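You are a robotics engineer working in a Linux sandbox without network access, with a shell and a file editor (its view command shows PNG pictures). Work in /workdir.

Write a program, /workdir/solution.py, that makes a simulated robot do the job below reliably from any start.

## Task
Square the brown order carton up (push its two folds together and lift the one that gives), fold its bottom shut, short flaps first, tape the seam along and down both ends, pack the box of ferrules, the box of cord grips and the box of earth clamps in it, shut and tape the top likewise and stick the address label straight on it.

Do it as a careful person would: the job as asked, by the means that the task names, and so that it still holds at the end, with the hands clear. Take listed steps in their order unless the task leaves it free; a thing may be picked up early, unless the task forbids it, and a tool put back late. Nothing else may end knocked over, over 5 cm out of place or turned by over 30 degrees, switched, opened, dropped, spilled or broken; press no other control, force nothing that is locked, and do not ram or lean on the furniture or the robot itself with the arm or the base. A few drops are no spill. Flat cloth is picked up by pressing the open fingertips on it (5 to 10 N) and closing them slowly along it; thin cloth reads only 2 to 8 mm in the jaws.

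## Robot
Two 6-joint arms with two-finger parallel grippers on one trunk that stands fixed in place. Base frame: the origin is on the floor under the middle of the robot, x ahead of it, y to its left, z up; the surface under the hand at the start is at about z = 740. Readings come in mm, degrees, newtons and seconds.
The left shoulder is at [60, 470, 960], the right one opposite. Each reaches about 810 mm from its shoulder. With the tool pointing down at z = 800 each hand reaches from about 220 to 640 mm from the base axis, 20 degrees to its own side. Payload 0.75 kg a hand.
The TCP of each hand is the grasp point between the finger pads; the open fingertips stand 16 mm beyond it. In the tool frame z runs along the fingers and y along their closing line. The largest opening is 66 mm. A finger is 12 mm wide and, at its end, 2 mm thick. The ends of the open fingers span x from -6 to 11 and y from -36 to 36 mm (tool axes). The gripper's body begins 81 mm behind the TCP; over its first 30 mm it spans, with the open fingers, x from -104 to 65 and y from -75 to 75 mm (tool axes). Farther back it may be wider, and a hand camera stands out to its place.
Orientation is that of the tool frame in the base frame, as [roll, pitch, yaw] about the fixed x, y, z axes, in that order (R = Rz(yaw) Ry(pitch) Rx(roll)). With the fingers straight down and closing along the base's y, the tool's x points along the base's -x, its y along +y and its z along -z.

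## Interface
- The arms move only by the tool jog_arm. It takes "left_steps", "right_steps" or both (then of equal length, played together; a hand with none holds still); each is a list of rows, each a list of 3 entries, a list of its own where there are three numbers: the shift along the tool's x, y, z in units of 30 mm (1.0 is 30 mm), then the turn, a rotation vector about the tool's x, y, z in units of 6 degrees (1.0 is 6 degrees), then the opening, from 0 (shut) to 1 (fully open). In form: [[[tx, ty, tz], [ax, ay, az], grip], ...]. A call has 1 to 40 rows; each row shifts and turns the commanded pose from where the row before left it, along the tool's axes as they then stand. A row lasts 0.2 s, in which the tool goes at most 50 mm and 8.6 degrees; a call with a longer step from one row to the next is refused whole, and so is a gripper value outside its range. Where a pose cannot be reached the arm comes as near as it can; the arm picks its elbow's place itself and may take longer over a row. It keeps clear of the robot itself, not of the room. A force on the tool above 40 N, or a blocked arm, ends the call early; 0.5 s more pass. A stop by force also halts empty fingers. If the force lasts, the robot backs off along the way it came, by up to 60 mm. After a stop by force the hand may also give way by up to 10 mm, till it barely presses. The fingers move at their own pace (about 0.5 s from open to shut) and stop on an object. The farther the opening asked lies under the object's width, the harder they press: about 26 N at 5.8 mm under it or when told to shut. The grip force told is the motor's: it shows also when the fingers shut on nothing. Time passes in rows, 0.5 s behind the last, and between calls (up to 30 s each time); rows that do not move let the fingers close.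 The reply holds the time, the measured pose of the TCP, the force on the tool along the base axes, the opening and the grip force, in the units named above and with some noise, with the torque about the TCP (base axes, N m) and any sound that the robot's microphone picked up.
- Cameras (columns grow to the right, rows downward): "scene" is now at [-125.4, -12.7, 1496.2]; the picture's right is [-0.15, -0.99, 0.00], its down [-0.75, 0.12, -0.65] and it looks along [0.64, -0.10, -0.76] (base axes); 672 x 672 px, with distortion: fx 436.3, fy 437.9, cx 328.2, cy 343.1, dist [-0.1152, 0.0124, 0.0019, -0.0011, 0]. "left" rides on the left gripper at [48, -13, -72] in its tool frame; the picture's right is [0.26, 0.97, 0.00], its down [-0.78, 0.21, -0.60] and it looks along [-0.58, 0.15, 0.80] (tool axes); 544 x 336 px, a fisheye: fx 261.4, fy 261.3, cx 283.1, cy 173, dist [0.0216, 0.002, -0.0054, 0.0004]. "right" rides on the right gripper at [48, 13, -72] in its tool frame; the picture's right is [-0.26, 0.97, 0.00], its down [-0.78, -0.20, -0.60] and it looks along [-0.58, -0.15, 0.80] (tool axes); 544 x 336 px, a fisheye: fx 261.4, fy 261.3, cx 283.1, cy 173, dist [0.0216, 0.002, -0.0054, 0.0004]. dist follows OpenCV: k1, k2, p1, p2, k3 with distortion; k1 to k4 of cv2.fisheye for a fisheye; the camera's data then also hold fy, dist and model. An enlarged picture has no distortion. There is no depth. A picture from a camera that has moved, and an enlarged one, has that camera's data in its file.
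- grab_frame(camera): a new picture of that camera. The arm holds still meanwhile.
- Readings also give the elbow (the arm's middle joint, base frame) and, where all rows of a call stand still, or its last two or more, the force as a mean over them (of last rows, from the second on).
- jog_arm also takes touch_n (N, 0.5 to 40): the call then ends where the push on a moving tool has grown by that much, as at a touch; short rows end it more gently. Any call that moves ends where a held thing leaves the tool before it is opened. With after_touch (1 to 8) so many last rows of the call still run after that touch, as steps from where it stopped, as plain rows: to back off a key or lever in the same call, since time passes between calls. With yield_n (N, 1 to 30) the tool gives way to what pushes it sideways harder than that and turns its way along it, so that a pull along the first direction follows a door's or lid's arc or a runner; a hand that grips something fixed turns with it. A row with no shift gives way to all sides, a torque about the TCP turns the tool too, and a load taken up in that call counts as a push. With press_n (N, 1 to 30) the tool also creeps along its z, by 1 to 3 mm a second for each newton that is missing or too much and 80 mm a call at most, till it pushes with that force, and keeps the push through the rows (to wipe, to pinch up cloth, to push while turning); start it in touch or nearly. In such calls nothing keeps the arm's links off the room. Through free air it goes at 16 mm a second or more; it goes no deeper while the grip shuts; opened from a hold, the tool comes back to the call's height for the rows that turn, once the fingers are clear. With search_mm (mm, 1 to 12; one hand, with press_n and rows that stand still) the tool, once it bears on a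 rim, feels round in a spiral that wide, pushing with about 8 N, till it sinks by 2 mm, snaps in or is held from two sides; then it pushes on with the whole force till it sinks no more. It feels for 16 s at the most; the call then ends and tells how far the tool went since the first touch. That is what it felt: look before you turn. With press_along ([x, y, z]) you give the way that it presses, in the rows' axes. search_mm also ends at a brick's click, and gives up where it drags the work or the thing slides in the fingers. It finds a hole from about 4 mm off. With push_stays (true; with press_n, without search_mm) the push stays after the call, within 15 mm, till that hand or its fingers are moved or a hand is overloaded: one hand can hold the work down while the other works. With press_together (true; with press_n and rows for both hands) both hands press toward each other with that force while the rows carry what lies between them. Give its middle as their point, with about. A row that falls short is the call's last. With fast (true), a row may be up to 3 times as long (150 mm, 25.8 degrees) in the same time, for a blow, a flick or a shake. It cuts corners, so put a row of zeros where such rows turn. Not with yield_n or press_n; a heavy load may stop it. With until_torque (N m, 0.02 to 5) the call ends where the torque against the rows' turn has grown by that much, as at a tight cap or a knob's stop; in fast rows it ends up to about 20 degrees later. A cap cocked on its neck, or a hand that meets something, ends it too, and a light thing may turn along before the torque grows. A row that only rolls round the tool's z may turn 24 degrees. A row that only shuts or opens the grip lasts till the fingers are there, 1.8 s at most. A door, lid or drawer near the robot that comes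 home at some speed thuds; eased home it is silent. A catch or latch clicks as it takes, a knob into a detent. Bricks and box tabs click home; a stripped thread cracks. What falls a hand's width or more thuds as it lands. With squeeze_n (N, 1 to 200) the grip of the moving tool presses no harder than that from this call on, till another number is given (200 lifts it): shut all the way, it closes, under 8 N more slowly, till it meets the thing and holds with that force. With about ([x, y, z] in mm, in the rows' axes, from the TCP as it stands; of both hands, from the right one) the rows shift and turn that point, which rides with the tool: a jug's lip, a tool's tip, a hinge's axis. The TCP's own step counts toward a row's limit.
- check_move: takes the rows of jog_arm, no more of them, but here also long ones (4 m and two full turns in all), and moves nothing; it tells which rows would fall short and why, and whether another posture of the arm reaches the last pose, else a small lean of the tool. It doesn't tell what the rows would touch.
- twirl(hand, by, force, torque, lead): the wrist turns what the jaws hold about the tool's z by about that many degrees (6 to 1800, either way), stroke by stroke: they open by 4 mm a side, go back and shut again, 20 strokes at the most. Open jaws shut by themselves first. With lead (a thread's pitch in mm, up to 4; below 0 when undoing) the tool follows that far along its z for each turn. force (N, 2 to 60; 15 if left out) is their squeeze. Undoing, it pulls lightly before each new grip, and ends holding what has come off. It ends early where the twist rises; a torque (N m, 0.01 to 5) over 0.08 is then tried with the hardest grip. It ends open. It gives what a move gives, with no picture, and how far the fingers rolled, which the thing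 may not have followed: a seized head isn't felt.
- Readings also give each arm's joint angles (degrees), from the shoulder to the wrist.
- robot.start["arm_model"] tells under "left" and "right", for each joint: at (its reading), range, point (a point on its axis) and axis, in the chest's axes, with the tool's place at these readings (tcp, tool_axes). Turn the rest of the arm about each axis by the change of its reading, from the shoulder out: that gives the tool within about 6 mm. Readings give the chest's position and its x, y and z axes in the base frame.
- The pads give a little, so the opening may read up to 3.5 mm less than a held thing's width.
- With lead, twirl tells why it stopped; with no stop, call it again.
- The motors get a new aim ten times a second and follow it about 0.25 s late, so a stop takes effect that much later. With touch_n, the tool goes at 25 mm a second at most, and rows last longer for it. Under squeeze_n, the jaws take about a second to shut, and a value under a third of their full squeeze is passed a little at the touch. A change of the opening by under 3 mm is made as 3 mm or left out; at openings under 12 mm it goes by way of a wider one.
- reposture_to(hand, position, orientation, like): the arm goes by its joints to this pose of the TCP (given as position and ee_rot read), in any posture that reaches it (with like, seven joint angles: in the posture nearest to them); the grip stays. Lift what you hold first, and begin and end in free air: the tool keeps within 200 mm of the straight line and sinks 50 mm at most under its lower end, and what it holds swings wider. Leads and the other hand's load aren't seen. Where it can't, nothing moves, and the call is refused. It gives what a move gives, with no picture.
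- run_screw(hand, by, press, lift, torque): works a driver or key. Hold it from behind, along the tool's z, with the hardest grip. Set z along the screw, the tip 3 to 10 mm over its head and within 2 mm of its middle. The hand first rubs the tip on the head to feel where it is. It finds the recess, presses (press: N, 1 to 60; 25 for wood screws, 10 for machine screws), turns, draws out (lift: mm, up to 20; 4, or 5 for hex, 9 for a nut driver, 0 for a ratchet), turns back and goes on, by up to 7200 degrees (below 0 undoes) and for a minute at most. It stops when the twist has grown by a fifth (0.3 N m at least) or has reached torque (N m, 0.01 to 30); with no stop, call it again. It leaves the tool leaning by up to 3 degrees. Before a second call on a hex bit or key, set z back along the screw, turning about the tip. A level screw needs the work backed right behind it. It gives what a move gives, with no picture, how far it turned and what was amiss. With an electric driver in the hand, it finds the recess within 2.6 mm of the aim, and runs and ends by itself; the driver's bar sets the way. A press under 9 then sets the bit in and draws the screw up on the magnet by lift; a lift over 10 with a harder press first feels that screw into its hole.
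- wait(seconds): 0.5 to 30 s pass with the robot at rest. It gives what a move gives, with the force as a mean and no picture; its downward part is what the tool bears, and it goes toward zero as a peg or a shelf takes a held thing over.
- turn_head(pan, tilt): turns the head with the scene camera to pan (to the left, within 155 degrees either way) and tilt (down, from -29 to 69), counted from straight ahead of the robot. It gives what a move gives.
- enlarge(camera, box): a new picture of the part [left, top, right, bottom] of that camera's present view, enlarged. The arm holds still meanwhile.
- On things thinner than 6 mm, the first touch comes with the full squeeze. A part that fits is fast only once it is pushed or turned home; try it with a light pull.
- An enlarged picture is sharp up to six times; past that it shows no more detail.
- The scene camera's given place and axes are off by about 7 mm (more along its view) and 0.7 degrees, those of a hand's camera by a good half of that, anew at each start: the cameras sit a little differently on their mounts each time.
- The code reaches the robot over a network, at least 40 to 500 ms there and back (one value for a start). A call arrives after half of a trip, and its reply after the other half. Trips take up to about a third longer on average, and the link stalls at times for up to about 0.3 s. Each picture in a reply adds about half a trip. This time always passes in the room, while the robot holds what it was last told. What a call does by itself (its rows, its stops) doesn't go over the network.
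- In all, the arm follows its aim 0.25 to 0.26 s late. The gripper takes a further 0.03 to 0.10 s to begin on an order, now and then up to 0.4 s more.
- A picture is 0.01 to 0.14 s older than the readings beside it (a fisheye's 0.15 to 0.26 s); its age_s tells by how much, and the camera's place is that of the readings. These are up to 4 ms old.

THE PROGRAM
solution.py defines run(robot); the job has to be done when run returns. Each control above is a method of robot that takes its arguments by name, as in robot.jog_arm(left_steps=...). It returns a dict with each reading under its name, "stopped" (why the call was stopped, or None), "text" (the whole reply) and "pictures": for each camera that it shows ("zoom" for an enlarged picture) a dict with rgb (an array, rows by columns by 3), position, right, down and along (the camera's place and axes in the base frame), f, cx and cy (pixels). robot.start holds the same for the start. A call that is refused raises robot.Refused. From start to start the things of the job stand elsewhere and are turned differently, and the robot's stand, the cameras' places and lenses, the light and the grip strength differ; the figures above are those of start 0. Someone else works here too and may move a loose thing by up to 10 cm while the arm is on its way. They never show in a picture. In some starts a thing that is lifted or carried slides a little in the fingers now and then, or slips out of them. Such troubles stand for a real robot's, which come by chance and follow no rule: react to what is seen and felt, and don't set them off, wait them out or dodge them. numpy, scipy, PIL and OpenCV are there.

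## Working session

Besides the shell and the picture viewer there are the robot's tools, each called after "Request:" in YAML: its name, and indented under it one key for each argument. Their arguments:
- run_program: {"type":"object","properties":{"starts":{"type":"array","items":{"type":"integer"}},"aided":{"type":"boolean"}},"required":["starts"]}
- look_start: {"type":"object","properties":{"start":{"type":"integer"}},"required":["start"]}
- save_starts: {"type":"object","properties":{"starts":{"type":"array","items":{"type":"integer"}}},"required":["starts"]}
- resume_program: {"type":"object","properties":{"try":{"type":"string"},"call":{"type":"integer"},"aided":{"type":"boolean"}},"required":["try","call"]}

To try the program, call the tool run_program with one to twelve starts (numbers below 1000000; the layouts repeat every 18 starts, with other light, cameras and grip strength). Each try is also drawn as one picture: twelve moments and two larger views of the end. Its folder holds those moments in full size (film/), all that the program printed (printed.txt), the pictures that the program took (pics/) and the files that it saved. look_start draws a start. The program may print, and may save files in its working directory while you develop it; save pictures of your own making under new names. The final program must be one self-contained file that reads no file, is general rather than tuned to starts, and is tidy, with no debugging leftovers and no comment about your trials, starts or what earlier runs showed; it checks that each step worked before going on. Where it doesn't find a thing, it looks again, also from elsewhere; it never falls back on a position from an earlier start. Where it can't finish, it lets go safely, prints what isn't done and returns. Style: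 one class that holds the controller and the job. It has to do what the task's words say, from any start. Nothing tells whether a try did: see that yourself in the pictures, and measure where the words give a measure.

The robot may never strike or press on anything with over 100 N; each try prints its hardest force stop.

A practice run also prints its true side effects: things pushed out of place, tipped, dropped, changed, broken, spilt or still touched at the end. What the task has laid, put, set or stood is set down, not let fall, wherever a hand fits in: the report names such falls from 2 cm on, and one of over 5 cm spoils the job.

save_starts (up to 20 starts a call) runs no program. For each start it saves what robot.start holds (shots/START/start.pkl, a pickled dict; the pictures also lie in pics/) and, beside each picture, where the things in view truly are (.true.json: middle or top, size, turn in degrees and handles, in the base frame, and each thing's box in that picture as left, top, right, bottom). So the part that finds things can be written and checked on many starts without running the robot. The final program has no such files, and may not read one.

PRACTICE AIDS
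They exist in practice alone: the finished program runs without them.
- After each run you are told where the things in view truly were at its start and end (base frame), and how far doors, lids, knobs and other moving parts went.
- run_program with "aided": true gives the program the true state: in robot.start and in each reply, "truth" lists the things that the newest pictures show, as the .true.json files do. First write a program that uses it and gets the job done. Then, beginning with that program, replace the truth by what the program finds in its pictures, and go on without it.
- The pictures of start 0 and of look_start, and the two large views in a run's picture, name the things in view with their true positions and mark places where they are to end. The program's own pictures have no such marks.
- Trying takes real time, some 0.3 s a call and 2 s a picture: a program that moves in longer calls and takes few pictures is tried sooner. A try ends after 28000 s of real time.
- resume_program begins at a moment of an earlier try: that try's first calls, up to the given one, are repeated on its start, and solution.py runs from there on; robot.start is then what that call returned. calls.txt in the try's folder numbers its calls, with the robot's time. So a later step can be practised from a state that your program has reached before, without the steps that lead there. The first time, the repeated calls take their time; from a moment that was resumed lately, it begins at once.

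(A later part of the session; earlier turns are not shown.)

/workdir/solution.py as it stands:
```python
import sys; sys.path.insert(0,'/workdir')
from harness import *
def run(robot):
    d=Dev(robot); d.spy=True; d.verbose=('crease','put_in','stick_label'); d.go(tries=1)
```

Request:
resume_program:
  try: "086_start3"
  call: 174
  aided: true

```text
start 3: the program ran to its end; ended at 458 s after 17 calls; force stops 0; side effects: none; picture: runs/089_start3/film.png
truly, at the start (base frame, mm): brown order carton middle [385.0, -100.0, 742.0], turned -75.0 degrees; box of ferrules middle [299.0, 115.0, 765.0], turned -87.0 degrees; brown order carton inside top [337.0, -113.0, 813.0], turned -75.0 degrees; box of cord grips middle [391.0, 115.0, 766.0], turned -94.0 degrees; box of earth clamps middle [483.0, 115.0, 764.0], turned -88.0 degrees; address label middle [470.0, 266.0, 815.0], turned -87.0 degrees; order tray middle [391.0, 115.0, 745.0], turned -90.0 degrees; brown order carton left bottom flap middle [293.0, -93.0, 748.0], turned to 0.0 degrees (shut 90.0, open 0.0); brown order carton front bottom flap middle [297.0, -124.0, 742.0], turned to 0.0 degrees (shut 90.0, open 0.0); brown order carton left wall middle [377.0, -71.0, 748.0], turned to 2.0 degrees (shut 90.0, open 0.0); label feeder middle [503.0, 268.0, 777.0], turned -87.0 degrees; brown order carton left top flap middle [462.0, -48.0, 748.0], turned to 0.0 degrees (shut 90.0, open 0.0); brown order carton back bottom flap middle [333.0, -259.0, 751.0], turned to 0.0 degrees (shut 90.0, open 0.0); brown order carton front top flap middle [473.0, -76.0, 742.0], turned to 0.0 degrees (shut 90.0, open 0.0); brown order carton back wall middle [421.0, -235.0, 751.0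], turned to 178.0 degrees (shut 90.0, open 0.0); brown order carton back top flap middle [510.0, -211.0, 751.0], turned to 0.0 degrees (shut 90.0, open 0.0)
truly, at the end (base frame, mm): brown order carton middle [376.0, -82.0, 866.0], turned 172.0 degrees; box of ferrules middle [299.0, 115.0, 765.0], turned -87.0 degrees; brown order carton inside top [366.0, -153.0, 916.0], turned 172.0 degrees; box of cord grips middle [391.0, 115.0, 766.0], turned -94.0 degrees; box of earth clamps middle [483.0, 115.0, 764.0], turned -88.0 degrees; address label middle [470.0, 266.0, 815.0], turned -87.0 degrees; brown order carton back bottom flap middle [352.0, -199.0, 948.0], turned to 44.6 degrees (shut 90.0, open 0.0); brown order carton back wall middle [349.0, -224.0, 866.0], turned to 92.8 degrees (shut 90.0, open 0.0); brown order carton right bottom flap middle [297.0, -145.0, 919.0], turned to 88.5 degrees (shut 90.0, open 0.0); brown order carton left bottom flap middle [428.0, -161.0, 917.0], turned to 91.3 degrees (shut 90.0, open 0.0); green tape gun middle [511.0, -467.0, 769.0], turned 3.0 degrees; brown order carton back top flap middle [349.0, -223.0, 775.0], turned to 1.5 degrees (shut 90.0, open 0.0); brown order carton front bottom flap middle [372.0, -107.0, 947.0], turned to 45.2 degrees (shut 90.0, open 0.0); brown order carton right wall middle [261.0, -139.0, 866.0], turned to 87.2 degrees (shut 90.0, open 0.0); brown order carton left wall middle [463.0, -168.0, 866.0], turned to 87.2 degrees (shut 90.0, open 0.0); orange work t-shirt middle [573.0, 519.0, 780.0], its own corners (two of the hem, then the upper outer ends) [[451.0, 522.0, 742.0], [582.0, 531.0, 742.0], [475.0, 406.0, 749.0], [488.0, 583.0, 741.0]], the middle of its top edge [688.0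, 493.0, 745.0], 14% lying open
truly, parts that move: brown order carton left bottom flap turns from 90 (shut) to 0 (open) degrees: 0 at the start, 0 to 91.3 on the way, 91.3 at the end; brown order carton front bottom flap turns from 90 (shut) to 0 (open) degrees: 0 at the start, 0 to 45.4 on the way, 45.2 at the end; brown order carton left wall turns from 90 (shut) to 0 (open) degrees: 2 at the start, 2 to 88.9 on the way, 87.2 at the end; brown order carton left top flap turns from 90 (shut) to 0 (open) degrees: 0 at the start, 0 to 0 on the way, -0 at the end; brown order carton back bottom flap turns from 90 (shut) to 0 (open) degrees: 0 at the start, 0 to 44.8 on the way, 44.6 at the end; brown order carton front top flap turns from 90 (shut) to 0 (open) degrees: 0 at the start, -0.9 to 0 on the way, -0.6 at the end; brown order carton back wall turns from 90 (shut) to 0 (open) degrees: 178 at the start, 91.1 to 178 on the way, 92.8 at the end; brown order carton back top flap turns from 90 (shut) to 0 (open) degrees: 0 at the start, 0 to 2 on the way, 1.5 at the end
resumed 417.8_299_464_307.pkl 417.8_299_464_307 stage 4
   #175 legs [ 381.8 -137. ] yaw 8.4 ang 89 [90 44 92 50] q0.42 f0.69 | err [-4.2  0.3] -0.6 z866 tilt 90 th 88.9 bB45 fB45 lB91 rB87
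   #177 legs [ 381.8 -137. ] yaw 8.4 ang 89 [90 44 92 50] q0.41 f0.68 | err [-4.2  0.3] -0.6 z866 tilt 90 th 88.9 bB45 fB45 lB91 rB87
   ! #186 left hand out of reach, approached as far as the arm can: row 11 (row 11: the arm can't take that pose from this posture; short by 24.0 mm and 5.0 degrees)
FAILED #186 a hand was stopped on its way [('shift', 1356), ('carry', 1347), ('park', 517), ('travel', 499)]
   #186 L [ 608.1  216.9 1006.1] err [0. 0. 0.] [0. 0. 0.] w 66.0 0.1 q [ 24  16 101 -45  -3  33]
   #186 R [ 538.7 -417.6  930. ] err [0. 0. 0.] [0. 0. 0.] w 66.0 0.0 q [  0   6 129 -52 -19  13]
```

```bash
cd /workdir && wc -l src/*.py && cat src/a_head.py && cat src/b_motion.py
```

```text
  269 src/a_head.py
  263 src/b_motion.py
  145 src/c_calib.py
  101 src/d_vision.py
  154 src/e_survey.py
  123 src/f_square.py
   73 src/g_flaps.py
  194 src/h_tape.py
   53 src/i_turn.py
  123 src/j_pack.py
   63 src/k_label.py
   56 src/z_run.py
 1617 total
"""Squares up, tapes, packs, shuts and labels an order carton with two soft arms.

Lengths are in mm, angles in degrees, forces in N, all in the base frame.  A hand's pose is the
place of its fingertips and the axes of its tool.
"""
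import functools
import itertools
import re

import cv2
import numpy as np
from scipy.optimize import least_squares
from scipy.spatial.distance import cdist
from scipy.spatial.transform import Rotation

X, Y, Z = np.eye(3)
SIDE = {'left': 1, 'right': -1}
TABLE = 740.0
TAPING_YAW = -10
TIP = np.array([2.0, 0.0, 16.0])
LIMITS = np.array([[-172, 172], [-100, 68], [6, 174], [-172, 172], [-102, 122], [-172, 172]], float)
STIFFNESS = np.array([75, 270, 110, 58, 70, 8.0])
SAG = np.array([0, -0.32, 0.36, 0, 0, 0])
FRICTION = np.array([0.08, 0.09, 0.37, 0.14, 0.18, 0.11])
DRAG = np.array([0, 0.58, 0, 0, 0, 0])
JOINT_STEP = np.array([4.5, 4.5, 5.5, 7, 7, 7])
PARK = np.array([0, -22, 110, 0, 92, 0.0])
SURVEY_POSTURES = ((67, 23, 100, -68, 33, -59), (75, 27, 91, -59, 78, -117), (52, 48, 54, -46, 109, -114),
                   (69, 53, 48, -53, 106, -76), (40, 36, 60, 10, 95, 103), (43, 45, 60, 60, 75, 27),
                   (10, 12, 114, 65, 57, 88), (-5, 20, 102, 58, 85, 70))
WOOD = np.array([205, 165, 105.0])
ROLLER = np.array([141.5, -50.5, 0])
BOXES = {'ferrules': (100, 50, 42), 'cord grips': (85, 55, 45), 'earth clamps': (110, 48, 40)}


def vec(*parts):
    return np.array(parts, float)


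def norm(v):
    return float(np.linalg.norm(v))


def unit(v):
    return v / norm(v)


def sind(angle):
    return np.sin(np.radians(angle))


def cosd(angle):
    return np.cos(np.radians(angle))


def heading(angle):
    return vec(cosd(angle), sind(angle), 0)


def bearing(v):
    return float(np.degrees(np.arctan2(v[1], v[0])))


def wrap(angle, period=360):
    return (angle + period / 2) % period - period / 2


def level(point, z):
    return vec(point[0], point[1], z)


def spin(vector):
    """The rotation matrix of a rotation vector."""
    return cv2.Rodrigues(np.radians(np.asarray(vector, float)))[0]


def turn_of(matrix):
    return np.degrees(Rotation.from_matrix(matrix).as_rotvec())


def frame(z, x):
    """Tool axes with the fingers along z and the hand camera on the side of x."""
    z = unit(z)
    x = unit(x - z * (x @ z))
    return np.column_stack([x, np.cross(z, x), z])


def lattice(*axes):
    return np.stack(np.meshgrid(*axes, indexing='ij'), -1).reshape(-1, len(axes)).astype(float)


GUN_PARTS = (np.array([vec(35, 7.5, z) + 55 * heading(angle) for angle in range(0, 360, 15) for z in (-24, 24)]),
             lattice((-153, -93, -33), (-29, -3), (-20, 16)),
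             np.array([middle + 15 * heading(angle) + z * Z for middle in (vec(32, -35, 0), ROLLER)
                       for angle in range(0, 360, 30) for z in (-24, 24)]))


def arm_chain(hand, q):
    """Fingertips, tool axes, and a point and the direction of each joint's axis."""
    sign = -SIDE[hand]
    shoulder = vec(60, 470 * SIDE[hand], 960)
    waist = spin(Z * sign * q[0])
    elbow = shoulder + waist @ spin(Y * q[1]) @ vec(60, 0, 300)
    forearm = waist @ spin(Y * (q[1] + q[2] - 90))
    wrist = elbow + 300 * forearm[:, 0]
    bent = forearm @ spin(X * sign * q[3]) @ spin(Y * q[4])
    axes = bent @ spin(X * sign * q[5]) @ np.column_stack([-Z, Y, X])
    points = np.array([shoulder, shoulder, elbow, wrist, wrist, wrist])
    directions = np.array([sign * Z, waist[:, 1], waist[:, 1], sign * forearm[:, 0], bent[:, 1], sign * bent[:, 0]])
    return wrist + axes @ (TIP + 199.7 * Z), axes, points, directions


def forward(hand, q):
    return arm_chain(hand, q)[:2]


def inverse(hand, tip, axes, flipped=None):
    """Joint angles for a pose, or None where it is out of reach.  The wrist is flipped if that turns it less."""
    sign = -SIDE[hand]
    wrist = tip - axes @ (TIP + 199.7 * Z) - vec(60, 470 * SIDE[hand], 960)
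    span, upper = norm(wrist), np.hypot(60, 300)
    if not 40 < span < upper + 298:
        return None
    rise = np.degrees(np.arcsin(wrist[2] / span) + np.arccos((upper ** 2 + span ** 2 - 300 ** 2) / (2 * upper * span)))
    pitch = 180 - rise - np.degrees(np.arccos((upper ** 2 + 300 ** 2 - span ** 2) / (600 * upper)))
    shoulder = 90 - rise - np.degrees(np.arctan2(60, 300))
    rest = (spin(Z * bearing(wrist)) @ spin(Y * pitch)).T @ axes @ np.column_stack([-Z, Y, X]).T
    roll, twist = np.degrees(np.arctan2([rest[1, 0], rest[0, 1]], [-rest[2, 0], rest[0, 2]]))
    bend = np.degrees(np.arccos(np.clip(rest[0, 0], -1, 1)))
    if abs(roll) > 115 if flipped is None else flipped:
        roll, bend, twist = wrap(roll + 180), -bend, wrap(twist + 180)
    q = vec(sign * bearing(wrist), shoulder, pitch - shoulder + 90, sign * roll, bend, sign * twist)
    return q if np.all((q > LIMITS[:, 0]) & (q < LIMITS[:, 1])) else None


def nearest(hand, tip, axes, near):
    """The joint angles for a pose that the arm gets to from near without swinging its wrist round, or None."""
    found = [q for q in (inverse(hand, tip, axes, flipped) for flipped in (False, True))
             if q is not None and abs(q - near)[[3, 5]].max() < 100]
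    return min(found, key=lambda q: norm(q - near), default=None)


def joint_line(start, end, pace=1.0):
    count = int(np.max(abs(end - start) / JOINT_STEP) / pace) + 1
    return list(np.linspace(start, end, count + 1)[1:])


@functools.lru_cache(None)
def hand_hull(hand, opening):
    """Points on the outside of a hand, from its fingertips in the tool's axes."""
    parts = [lattice((-18, 22), np.linspace(-75, 75, 7), (-72, -98)), lattice((-40, 12), (-28, 28), (-110, -130)),
             lattice((43, 59), -13 * SIDE[hand] + vec(-9, 9), (-72, -90))]
    parts += [lattice((x,), (-22, 0, 22), (z,)) for x, z in ((-102, -93), (-113, -116), (-72, -136), (-62, -113))]
    parts += [np.array([33 * heading(a) + z * Z for a in range(0, 360, 45)]) for z in (-140, -175, -215)]
    for back, side in itertools.product((0, 15, 33, 50, 66), (-1, 1)):
        across = side * (opening / 2 + vec(0.09 * back, 2 + 0.38 * back))
        parts.append(lattice((-3.5 - 0.28 * back, 7.5 + 0.34 * back), across, (16 - back,)))
    return np.vstack(parts) - TIP


def project(camera, points):
    local = (points - camera['position']) @ camera['axes']
    x, y = local[..., 0] / local[..., 2], local[..., 1] / local[..., 2]
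    if camera.get('model') == 'fisheye':
        angle = np.arctan2(np.hypot(local[..., 0], local[..., 1]), local[..., 2])
        gain = angle * np.polyval([*camera['dist'][::-1], 1], angle ** 2) / (np.hypot(x, y) + 1e-12)
        x, y = x * gain, y * gain
    elif camera.get('model') == 'radial':
        k1, k2, p1, p2, k3 = camera['dist']
        r2 = x * x + y * y
        gain = np.polyval([k3, k2, k1, 1], r2)
        x, y = x * gain + 2 * p1 * x * y + p2 * (r2 + 2 * x * x), y * gain + p1 * (r2 + 2 * y * y) + 2 * p2 * x * y
    return np.stack([camera['f'] * x + camera['cx'], camera.get('fy', camera['f']) * y + camera['cy']], -1)


def fisheye_rays(camera, pixels):
    """Directions through pixels of a hand camera, in that camera's axes."""
    lens = np.array([[camera['f'], 0, camera['cx']], [0, camera['fy'], camera['cy']], [0, 0, 1]])
    flat = cv2.fisheye.undistortPoints(pixels.reshape(-1, 1, 2).astype(float), lens, np.array(camera['dist'], float))
    return np.c_[flat.reshape(-1, 2), np.ones(len(pixels))]


def on_height(origin, rays, z):
    return origin + rays * ((z - origin[2]) / rays[:, 2])[:, None]


def sample(image, pixels):
    """Interpolated values of an image at pixels; zero outside it."""
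    flat = pixels.reshape(-1, 2).astype(np.float32)
    padded = np.vstack([flat, np.zeros((-len(flat) % 256, 2), np.float32)]).reshape(-1, 256, 2)
    values = cv2.remap(image, padded, None, cv2.INTER_LINEAR)
    return values.reshape(-1, *image.shape[2:])[:len(flat)].reshape(*pixels.shape[:-1], *image.shape[2:])


def climb(score, start, steps, rounds=3):
    """A local maximum of score, by steps along each parameter that are halved round by round."""
    best = np.array(start, float)
    top = score(best)
    for size in 0.5 ** np.arange(rounds):
        for _ in range(12):
            before = top
            for i, sign in itertools.product(np.flatnonzero(steps), (1, -1)):
                trial = best.copy()
                trial[i] += sign * size * steps[i]
                value = score(trial)
                if value > top:
                    best, top = trial, value
            if top == before:
                break
    return best, top


def carton_axes(carton):
    """Columns: along the long walls, across them, and toward the end whose flaps are worked on."""
    ahead = heading(carton['yaw'])
    left = np.cross(Z, ahead)
    return np.column_stack({'tube': (-left, Z, -ahead), 'side': (Z, left, -ahead)}.get(carton['lie'], (ahead, left, Z)))


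def carton_faces(carton):
    """The walls and flaps as (corner, side, side).  Flaps are counted near, left, far, right."""
    slant = 70 * heading(carton['angle'])
    corners = [-100 * X - slant, -100 * X + slant, 100 * X + slant, 100 * X - slant]
    other = 90 if carton['lie'] in ('side', 'upright') else 0
    faces = []
    for i, corner in enumerate(corners):
        side = corners[(i + 1) % 4] - corner
        out, hinge = unit(np.cross(Z, side)), 55 if i % 2 else 51.2
        faces.append((corner + 3.5 * out - hinge * Z, side, 2 * hinge * Z))
        for end, fold in ((Z, carton['flaps'][i]), (-Z, other)):
            face = cosd(fold) * out + sind(fold) * end
            faces.append((corner + hinge * end + 3.5 * face + 2 * unit(side), side - 4 * unit(side),
                          70.5 * (cosd(fold) * end - sind(fold) * out)))
    height = {'tube': 3.5 + slant[1], 'legs': 126, 'side': 103.5, 'upright': 57.5}[carton['lie']]
    faces = np.array(faces) @ carton_axes(carton).T
    faces[:, 0] += level(carton['centre'], TABLE + height)
    return faces


def block_faces(top, yaw, size):
    length, width, height = (spin(Z * yaw) * size).T
    corner = top - (length + width) / 2
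    return np.array([(corner, length, width), (corner, length, -height), (corner, width, -height),
                     (corner + width, length, -height), (corner + length, width, -height)])


def spots_on(faces):
    return (faces[:, :1] + lattice((0.15, 0.5, 0.85), (0.2, 0.8)) @ faces[:, 1:]).reshape(-1, 3)


def outline(faces, eye, spacing=9):
    """Points and directions on those edges of the faces that can be seen from eye."""
    corner, first, second = faces[:, 0], faces[:, 1], faces[:, 2]
    starts = np.vstack([corner, corner, corner + first, corner + second])
    spans = np.vstack([first, second, second, first])
    lengths = np.linalg.norm(spans, axis=1)
    counts = np.round(lengths / spacing + 0.013).astype(int)
    edge = np.repeat(np.arange(len(counts)), counts)
    part = (np.arange(len(edge)) - np.repeat(np.cumsum(counts) - counts, counts) + 0.5) / counts[edge]
    points = starts[edge] + part[:, None] * spans[edge]
    dual = np.linalg.inv(np.stack([first, second, np.cross(first, second)], -1))
    origin = np.einsum('fij,fj->fi', dual, eye - corner)[:, None]
    rays = (points - eye) @ dual.transpose(0, 2, 1)
    depth = -origin[..., 2] / (rays[..., 2] + 1e-15)
    hits = origin[..., :2] + depth[..., None] * rays[..., :2]
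    seen = ~((abs(hits - 0.5) < 0.515).all(-1) & (depth > 0) & (depth < 0.995)).any(0)
    return points[seen], (spans / np.maximum(lengths, 1e-9)[:, None])[edge][seen]


class Packer:
    """The controller of both arms, what it sees, and the job.  A step that fails raises RuntimeError."""

    def __init__(self, robot):
        self.robot = robot
        self.now = robot.start
        self.offset = {hand: np.zeros(6) for hand in SIDE}
        self.trim = {hand: np.zeros(6) for hand in SIDE}
        self.slack = {hand: np.zeros(6) for hand in SIDE}
        self.aim = {hand: self.joints(hand) for hand in SIDE}
        self.goal = {hand: (self.joints(hand), 66.0, np.zeros(3)) for hand in SIDE}
        self.adrift = set(SIDE)
        self.carried = {hand: np.zeros((0, 3)) for hand in SIDE}
        self.lever = {hand: np.zeros(3) for hand in SIDE}
        self.load = {hand: (np.zeros(3), 0) for hand in SIDE}
        self.holding = dict.fromkeys(SIDE)
        self.boxes, self.packed = {}, []
        self.taped = dict.fromkeys(('far end', 'far half', 'near half'), False)
        self.heard = ''
        self.scene_error = np.zeros(6)
        self.tint = np.ones(3)
        self.card_hue = 33.2
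        self.obstacles = {'platform': (vec(-325, 0, 833), 0, 500, 900), 'unknown': (vec(600, 0, 862), 0, 400, 900)}

    # ------------------------------------------------------------------ moving the arms

    def joints(self, hand):
        return np.delete(self.now[hand + '_joint angles'], 2) + self.offset[hand]

    def pose(self, hand):
        return forward(hand, self.joints(hand))

    def target(self, hand):
        return forward(hand, self.goal[hand][0])

    def width(self, hand):
        return self.now[hand + '_grip_width']

    def deflection(self, hand, q, force):
        """How far the soft joints give under the arm's weight, its load and a push at the end of its lever."""
        tip, axes, points, directions = arm_chain(hand, q)
        middle, weight = self.load[hand]
        torques = sum(np.cross(directions, tip + axes @ place - points) @ push
                      for place, push in ((self.lever[hand], force), (middle, weight * Z), (-130 * Z, 4.7 * Z)))
        torques[1] += np.cross(directions[1], points[2] - points[1]) @ Z * 9.5
        return SAG + np.degrees(torques / 1000 / STIFFNESS)

    def miss(self, hand):
        """How far the end of the hand's lever is from where it should be."""
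        (tip, axes), (to, onto) = self.pose(hand), self.target(hand)
        return tip - to + (axes - onto) @ self.lever[hand]

    def plan_rows(self, hand, path):
        """Rows along a path of (joints, opening, force), whether each is too long, and the state after it."""
        aim, slack = self.aim[hand], self.slack[hand]
        q, _, force = self.goal[hand]
        last = q + self.deflection(hand, q, force)
        rows = []
        for step in path:
            give = self.deflection(hand, step[0], step[2])
            loaded = step[0] + give
            slack = np.clip(slack + (loaded - last) / 0.08, -1, 1)
            before, (tip, axes) = aim, forward(hand, aim)
            aim, last = loaded - self.offset[hand] + self.trim[hand] + (FRICTION + DRAG * abs(give)) * slack, loaded
            aim[4] = np.copysign(max(abs(aim[4]), 2), aim[4])
            to, onto = forward(hand, aim)
            shift, turn = axes.T @ (to - onto @ TIP - tip) + TIP, turn_of(axes.T @ onto)
            long = norm(shift) > 49 or norm(turn) > 8.5 or abs(aim - before).max() > 12
            rows.append(([(shift / 30).tolist(), (turn / 6).tolist(), float(np.clip(step[1] / 66, 0, 1))], long, step, aim, slack))
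        return rows

    def play(self, paths):
        """Runs joint paths together.  False where a force or a limit ended them early."""
        count = max(map(len, paths.values()))
        paths = {hand: path + path[-1:] * (count - len(path)) for hand, path in paths.items()}
        while count:
            rows = {hand: self.plan_rows(hand, path[:40]) for hand, path in paths.items()}
            steps = {hand + '_steps': [row[0] for row in planned] for hand, planned in rows.items()}
            long = [i for planned in rows.values() for i, row in enumerate(planned) if row[1]]
            if long:
                self.split_row(paths, min(long))
                count += 1
                if count > 600:
                    raise RuntimeError('a move could not be cut into rows')
                continue
            self.now = self.robot.jog_arm(**steps)
            text = self.now['text']
            self.heard += ' '.join(re.findall(r'heard.*', text))
            stopped = bool(self.now['stopped']) or 'out of reach' in text
            done = min(count, 40)
            if stopped:
                row = re.search(r'row (\d+)', text)
                done = int(np.clip(int(row.group(1)), 1, done)) if row else done
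            for hand, planned in rows.items():
                self.goal[hand], self.aim[hand], self.slack[hand] = planned[done - 1][2:]
            if stopped:
                self.adrift.update(paths)
                if 'held thing left' not in text:
                    self.aim.update({hand: self.joints(hand) - self.offset[hand] for hand in paths})
                    self.goal.update({hand: (self.joints(hand), self.goal[hand][1], np.zeros(3)) for hand in paths})
                    return False
            paths = {hand: path[done:] for hand, path in paths.items()}
            count -= done
        return True

    def split_row(self, paths, index):
        for hand, path in paths.items():
            before = path[index - 1] if index else (self.aim[hand] + self.offset[hand] - self.trim[hand],
                                                    self.goal[hand][1], np.zeros(3))
            path.insert(index, tuple((a + b) / 2 for a, b in zip(before, path[index])))

    def move(self, speed=12, turn=5, rest=1, left=None, right=None):
        """Straight moves through waypoints (fingertips, axes[, opening[, force]]); None keeps a part."""
        ways = {hand: way if isinstance(way, list) else [way]
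                for hand, way in (('left', left), ('right', right)) if way is not None}
        last = {hand: (*self.target(hand), *self.goal[hand][1:]) for hand in ways}
        paths = {hand: [] for hand in ways}
        for i in range(max(map(len, ways.values()))):
            ends = {}
            for hand, way in ways.items():
                given = (*way[min(i, len(way) - 1)], None, None)
                ends[hand] = [old if new is None else new for old, new in zip(last[hand][:3], given)]
                ends[hand].append(np.zeros(3) if given[3] is None else given[3])
            count = int(np.ceil(max(max(norm(end[0] - last[hand][0]) / speed, norm(end[3] - last[hand][3]) / 3,
                                        norm(turn_of(end[1] @ last[hand][1].T)) / turn, 1)
                                    for hand, end in ends.items())))
            for (hand, end), part in itertools.product(ends.items(), np.arange(1, count + 1) / count):
                tip, axes, opening, force = last[hand]
                axes = spin(part * turn_of(end[1] @ axes.T)) @ axes
                q = nearest(hand, tip + part * (end[0] - tip), axes, (paths[hand] or [self.goal[hand]])[-1][0])
                if q is None:
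                    raise RuntimeError(f'the {hand} hand cannot reach {np.round(end[0])}')
                paths[hand].append((q, opening + part * (end[2] - opening), force + part * (end[3] - force)))
            last = ends
        if not self.play({hand: path + path[-1:] * rest for hand, path in paths.items()}):
            raise RuntimeError('a hand was stopped')

    def feel(self, hand, pose, way):
        """Presses lightly on a face that should be at a pose, and returns how much farther along a way it is."""
        for depth in (3, 6, 9, 12):
            self.move(3, rest=2, **{hand: (pose[0] + depth * way, pose[1])})
            if self.miss(hand) @ way < -2.2:
                break
        return (self.pose(hand)[0] - pose[0]) @ way

    def grip(self, hand, opening, rows=3):
        q, _, force = self.goal[hand]
        return self.play({hand: [(q, opening, force)] * rows})

    def settle(self, *hands, within=1.8):
        """Makes up for what is left of sag and friction, with the hands in free air."""
        for _ in range(3):
            off = [hand for hand in hands if norm(self.pose(hand)[0] - self.target(hand)[0]) > within]
            if not off:
                break
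            for hand in off:
                error = self.goal[hand][0] - self.joints(hand)
                self.trim[hand] += 0.8 * error
                self.slack[hand] = np.where(abs(error) > 0.12, np.sign(error), self.slack[hand])
            self.play({hand: [self.goal[hand]] * 2 for hand in off})

    def anchor(self, hand):
        """Gives the arm an absolute command, so that later rows start from a known one."""
        read = self.joints(hand) - self.offset[hand]
        tip, axes = forward(hand, read)
        try:
            self.now = self.robot.reposture_to(
                hand=hand, position=(tip - axes @ TIP).tolist(), like=np.insert(read, 2, 0).tolist(),
                orientation=Rotation.from_matrix(axes).as_euler('xyz', degrees=True).tolist())
        except self.robot.Refused:
            return
        self.aim[hand] = read
        self.adrift.discard(hand)

    # ------------------------------------------------------------------ free ways

    def body(self, hand, q, opening):
        """Points on a hand, its load and the underside of its forearm."""
        tip, axes, joints, _ = arm_chain(hand, q)
        points = np.vstack([hand_hull(hand, round(opening)), self.carried[hand]]) @ axes.T + tip
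        return np.vstack([points, np.linspace(joints[2], joints[3], 6) - 35 * Z])

    def clearance(self, hand, q, opening, ignore=()):
        """The least distance of an arm from the table, the things and the other arm."""
        points = self.body(hand, q, opening)
        other = 'left' if hand == 'right' else 'right'
        least = min(points[:, 2].min() - TABLE, cdist(points, self.body(other, *self.goal[other][:2])).min() - 20)
        for name, (top, yaw, half_length, half_width) in self.obstacles.items():
            if name not in ignore:
                local = (points - top) @ spin(Z * yaw)
                gaps = np.c_[abs(local[:, :2]) - (half_length, half_width), local[:, 2]]
                least = min(least, (np.linalg.norm(np.maximum(gaps, 0), axis=1) + np.minimum(gaps.max(1), 0)).min())
        return least

    def route(self, hand, end, opening, pace):
        """The shortest clear way of the joints, straight or by way of raised postures."""
        start = self.goal[hand][0]
        need = min(15, *(self.clearance(hand, q, opening) - 3 for q in (start, end)))

        def raised(q):
            tip, axes = forward(hand, q)
            found = [nearest(hand, tip + lift * Z + aside * SIDE[hand] * Y, axes, q)
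                     for lift, aside in ((50, 0), (110, 0), (180, 0), (260, 0), (110, 80), (200, 120))]
            return [[]] + [[q] for q in found if q is not None]

        ways = [[start, *first, *middle, *second, end]
                for first, second, middle in itertools.product(raised(start), raised(end), ([], [PARK]))]
        for way in sorted(ways, key=lambda way: np.max(abs(np.diff(way, axis=0)) / JOINT_STEP, axis=1).sum()):
            path = [q for a, b in zip(way, way[1:]) for q in joint_line(a, b, pace)]
            if all(self.clearance(hand, q, opening) >= need for q in path):
                return path
        raise RuntimeError(f'no clear way for the {hand} hand')

    def travel(self, pace=1.0, **ends):
        """Takes hands through free air to (fingertips, axes, opening[, flipped wrist]) or (joints, opening)."""
        paths = {}
        for hand, end in ends.items():
            if len(end) == 2:
                q, opening = end
            else:
                q, opening = inverse(hand, end[0], end[1], *end[3:]), end[2]
            if q is None:
                raise RuntimeError(f'the {hand} hand cannot reach {np.round(end[0])}')
            if hand in self.adrift:
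                self.anchor(hand)
            self.trim[hand] = np.zeros(6)
            path = self.route(hand, q, max(opening, self.goal[hand][1]), pace)
            paths[hand] = [(q, opening, np.zeros(3)) for q in path + path[-1:]]
        if not self.play(paths):
            raise RuntimeError('a hand was stopped on its way')
        self.adrift.update(hand for hand in ends if norm(self.pose(hand)[0] - self.target(hand)[0]) > 7)

    def approach(self, find, plan, seen=None):
        """Takes hands to the poses planned for a thing, and anew if it has been moved meanwhile."""
        thing = seen or find()
        for _ in range(3):
            ends = plan(thing)
            self.travel(**ends)
            before, thing = thing, find()
            if norm(thing['centre'] - before['centre']) < 10 and abs(wrap(thing['yaw'] - before['yaw'], 180)) < 7:
                self.settle(*ends)
                return thing
        raise RuntimeError('a thing does not stay where it is seen')

    def park(self, *hands):
        away = [hand for hand in hands or SIDE if norm(self.goal[hand][0] - PARK) > 1]
        if away:
            self.travel(**{hand: (PARK, 0 if self.holding[hand] else 66) for hand in away})

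    def best_posture(self, hand, choices, ignore=(), margin=8):
        """The first choice whose poses (fingertips, axes, opening) are all in reach and clear, else the clearest."""
        best = None
        for choice, poses in choices:
            joints = [inverse(hand, *pose[:2]) for pose in poses]
            if any(q is None or q[4] * np.sign(joints[0][4]) < 10 or q[2] < 25 for q in joints):
                continue
            gap = min(self.clearance(hand, q, pose[2], ignore) for q, pose in zip(joints, poses))
            if gap >= margin:
                return choice
            if gap > 0 and (best is None or gap > best[0]):
                best = (gap, choice)
```

```bash
cd /workdir; cat harness.py; cat build.sh
```

```text
import sys, os, pickle, time, traceback, glob
import numpy as np, cv2
import job
from job import *
np.set_printoptions(precision=1, suppress=True, linewidth=220, legacy='1.25')
class Spy:
    def __init__(s,robot,d): s.r=robot; s.d=d; s.start=robot.start; s.Refused=robot.Refused
    def __getattr__(s,n):
        f=getattr(s.r,n)
        def g(**k):
            d=s.d; d.calls+=1
            try: r=f(**k)
            except s.r.Refused as e: print('   ! refused',n,str(e)[:160]); raise
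            if r.get('pictures') and 'truth' in r:
                t=r['truth']; d.truth={x['name']:x for x in (t['things'] if isinstance(t,dict) else t)}
            extra=[l for l in r['text'].split('\n') if l.startswith(('stopped','heard','right hand out','left hand out')) or 'reach' in l]
            if extra and not all(l in('heard: rip','heard: snap') for l in extra): print(f'   ! #{d.calls}',' | '.join(extra).split('; the commanded')[0].replace('the force on the tool changed by as much as was asked','touch')[:170]+(' '+extra[-1] if len(extra)>1 and extra[-1].startswith('heard') else ''))
            return r
        return g
class Dev(Packer):
    def __init__(s,robot):
        s.calls=0; s.truth={}; s.stage=0
        super().__init__(Spy(robot,s))
        if s.now['clock']>0:
            k=s.key(); f=min(glob.glob('/workdir/ck/*.pkl'),key=lambda f:sum(abs(float(a)-float(b)) for a,b in zip(f[12:-4].split('_'),k.split('_'))))
            now=s.now; s.__dict__.update(pickle.load(open(f,'rb'))); s.now=now; print('resumed',f[12:],k,'stage',s.stage)
    def key(s): return '%.1f_%.0f_%.0f_%.0f'%(s.now['clock'],*s.now['left_position'][:2],s.now['right_position'][0])
    def keep(s,name=''):
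        s.now=s.robot.wait(seconds=.5)
        d={k:v for k,v in s.__dict__.items() if k not in('robot','now','view','last')}
        if 'overview' in d: d['overview']=dict(d['overview'],rgb=np.zeros(d['overview']['rgb'].shape[:2],bool))
        pickle.dump(d,open(f'/workdir/ck/{s.key()}.pkl','wb')); print(f'== {name} done: call {s.calls} t={s.now["clock"]:.0f}',flush=True)
    def tell(s,h):
        p,R=s.pose(h); c,Rc=s.target(h)
        print(f"   #{s.calls} {h[0].upper()}",p,'err',p-c,turn_of(R@Rc.T),'w',s.width(h),s.now[h+'_gripper_force'],'q',s.joints(h).round().astype(int))
    verbose=()
    def play(s,paths,**o):
        r=super().play(paths,**o); st=[f for f in traceback.extract_stack() if f.filename.endswith(('job.py','solution.py'))]
        w=[f for f in st if f.name in s.verbose]
        if w: print(f'   #{s.calls} {w[-1].name[:8]}:{w[-1].lineno}',' '.join(f"{h[0].upper()} {s.pose(h)[0]} m{s.miss(h)} w{s.width(h):.0f} F{np.round(s.now[h+'_contact_force']).astype(int)}" for h in paths))
        return r
    def true_carton(s):
        T={k.replace('brown order carton','').strip():v for k,v in s.truth.items() if k.startswith('brown order carton')}
        o=''; c=T.get(''); th=T['left wall']['now'] if 'left wall' in T else 180-T['back wall']['now'] if 'back wall' in T else None
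        if c:
            f=vec(*c['centre']); lie=s.carton['lie']; t=th or s.carton['angle']
            if c['tilt']<45: y=c['yaw']+90; C=f+70*cosd(t)*heading(c['yaw'])
            elif lie=='side': y=np.nan; C=f-72*Y
            else:
                y=wrap(c['yaw'],180); C=f-72*np.cross(Z,heading(y))+70*cosd(t)*heading(c['yaw'])
            o=f"err {(s.carton['centre']-C)[:2]} {s.carton['yaw']-y:.1f} z{f[2]:.0f} tilt {c['tilt']}"
        return o+f' th {th} '+' '.join(f"{k[0]}{k.split()[1][0].upper()}{v['now']:.0f}" for k,v in sorted(T.items()) if 'flap' in k and abs(v['now'])>3)
    def fit_carton(s,view,guess,reach,swing,loose):
        k,q=super().fit_carton(view,guess,reach,swing,loose); old=getattr(s,'carton',None); s.carton=k
        print(f"   #{s.calls} {k['lie']}",k['centre'][:2],f"yaw {k['yaw']:.1f} ang {k['angle']:.0f}",np.round(k['flaps']).astype(int),f'q{q:.2f} f{s.parts[1]:.2f} |',s.true_carton()); s.carton=old
        s.draw(view,outline(carton_faces(k),view['position'])[0]); return k,q
    def draw(s,view,pts,name=''):
        im=np.clip(view['rgb'][...,::-1],0,255).astype(np.uint8).copy()
        for u in project(view,pts): cv2.circle(im,tuple(int(x) for x in np.round(u)),1,(255,0,0),-1)
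        cv2.imwrite(f'fit{s.calls:04d}{name}.jpg',im)
    def calibrate(s,views,flat):
        pickle.dump([dict(v,rgb=np.clip(v['rgb'],0,255).astype(np.uint8)) for v in views],open('views.pkl','wb'))
        r=super().calibrate(views,flat); print('   cal',r,s.scene_error,s.offset['left'],s.offset['right']); return r
    def survey(s):
        super().survey(); print('   gun',s.gun['centre'][:2],round(s.gun['yaw']),'tray',s.tray['centre'][:2],round(s.tray['yaw']),'label',s.label['centre'][:2],round(s.label['yaw']),'near/far',s.near,s.far,'cloth' in s.obstacles)
    def thing(s,k): return next((v for n,v in s.truth.items() if k in n),None)
    def true_hold(s):
        g=s.thing('tape gun')
        if not g: return ''
        import dev
        tip,ax=s.pose('right'); c,G=dev.gunpose([g],ax@s.hold[1].T); z=G.T@ax
        return f"true tip {G.T@(tip-c)} lean {np.degrees(np.arctan2(z[0,2],-z[2,2])):.1f} roller err {c+G@ROLLER-tip-ax@s.lever['right']}"
    def see_hold(s):
        try: super().see_hold()
        finally:
            tip,ax=s.pose('right'); print(f'   #{s.calls} hold',s.hold[0],round(np.degrees(np.arcsin(s.hold[1][0,2])),1),'w',s.width('right'),s.parts,s.true_hold())
            pickle.dump((dict(s.last,rgb=np.clip(s.last['rgb'],0,255).astype(np.uint8)),tip,ax,s.true_hold()),open(f'hold{s.calls}.pkl','wb'))
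            s.draw(s.last,tip+(np.vstack(GUN_PARTS)-s.hold[0])@s.hold[1]@ax.T)
    def look(s,*a): s.last=super().look(*a); return s.last
    spy=False
    def roll(s,*p,**k):
        try: r=super().roll(*p,**k); return r
        finally:
            if s.spy:
                s.look(s.lid()[0],230); t=s.thing('tape gun'); print('      ',s.true_carton()[:30],'w',s.width('right'),s.true_hold())
            if any(p[-1][3:]) or s.spy: print(f'   #{s.calls} roll',p[-1],'miss',s.miss('right'),'drift',s.drift,'dq',(s.joints('right')-s.goal['right'][0]),s.heard.replace('heard: ',''))
    def see_tape(s):
        super().see_tape(); print('   tape',s.taped)
    def find_box(s,view,name,*a,**k):
        b=super().find_box(view,name,*a,**k); t=s.thing('box of '+name)
        print(f"   #{s.calls} {name} q{b['quality']:.2f}",b['centre'][:2],t and ((b['centre']-t['centre'])[:2],round(wrap(b['yaw']-t['yaw'],180))))
        if b['quality']<.5: s.draw(view,outline(block_faces(b['centre'],b['yaw'],BOXES[name])[:1],view['position'],4)[0])
        return b
    def put_in(s,h,name):
        w=s.width(h); super().put_in(h,name); s.park(); s.look(level(s.carton['centre'],820),180); t=s.thing('box of '+name)
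        print('   in',h,w,t and ((t['centre']-level(s.carton['centre'],740))@spin(Z*s.carton['yaw']),t['yaw'],t['tilt']))
    def attempt(s,f):
        try: f(); return True
        except (RuntimeError,s.robot.Refused) as e:
            tb=[x for x in traceback.extract_tb(e.__traceback__) if x.filename.endswith('job.py')]
            print(f'FAILED #{s.calls}',e,[(x.name,x.lineno) for x in tb][-4:]); return False
    def go(s,upto=99,tries=2,stages=None):
        if 'gun' in s.obstacles: del s.obstacles['gun']; s.mark_obstacles(); s.trim={h:np.zeros(6) for h in SIDE}
        for i,(name,f) in enumerate((stages or s.steps())[:upto+1]):
            if i<s.stage: continue
            for k in range(tries):
                if s.attempt(f): break
                [s.tell(h) for h in SIDE]; s.let_go()
            else: return False
            s.stage=i+1; s.keep(name)
        return True
#!/bin/sh
cd /workdir; cat src/[a-z]_*.py > job.py
```

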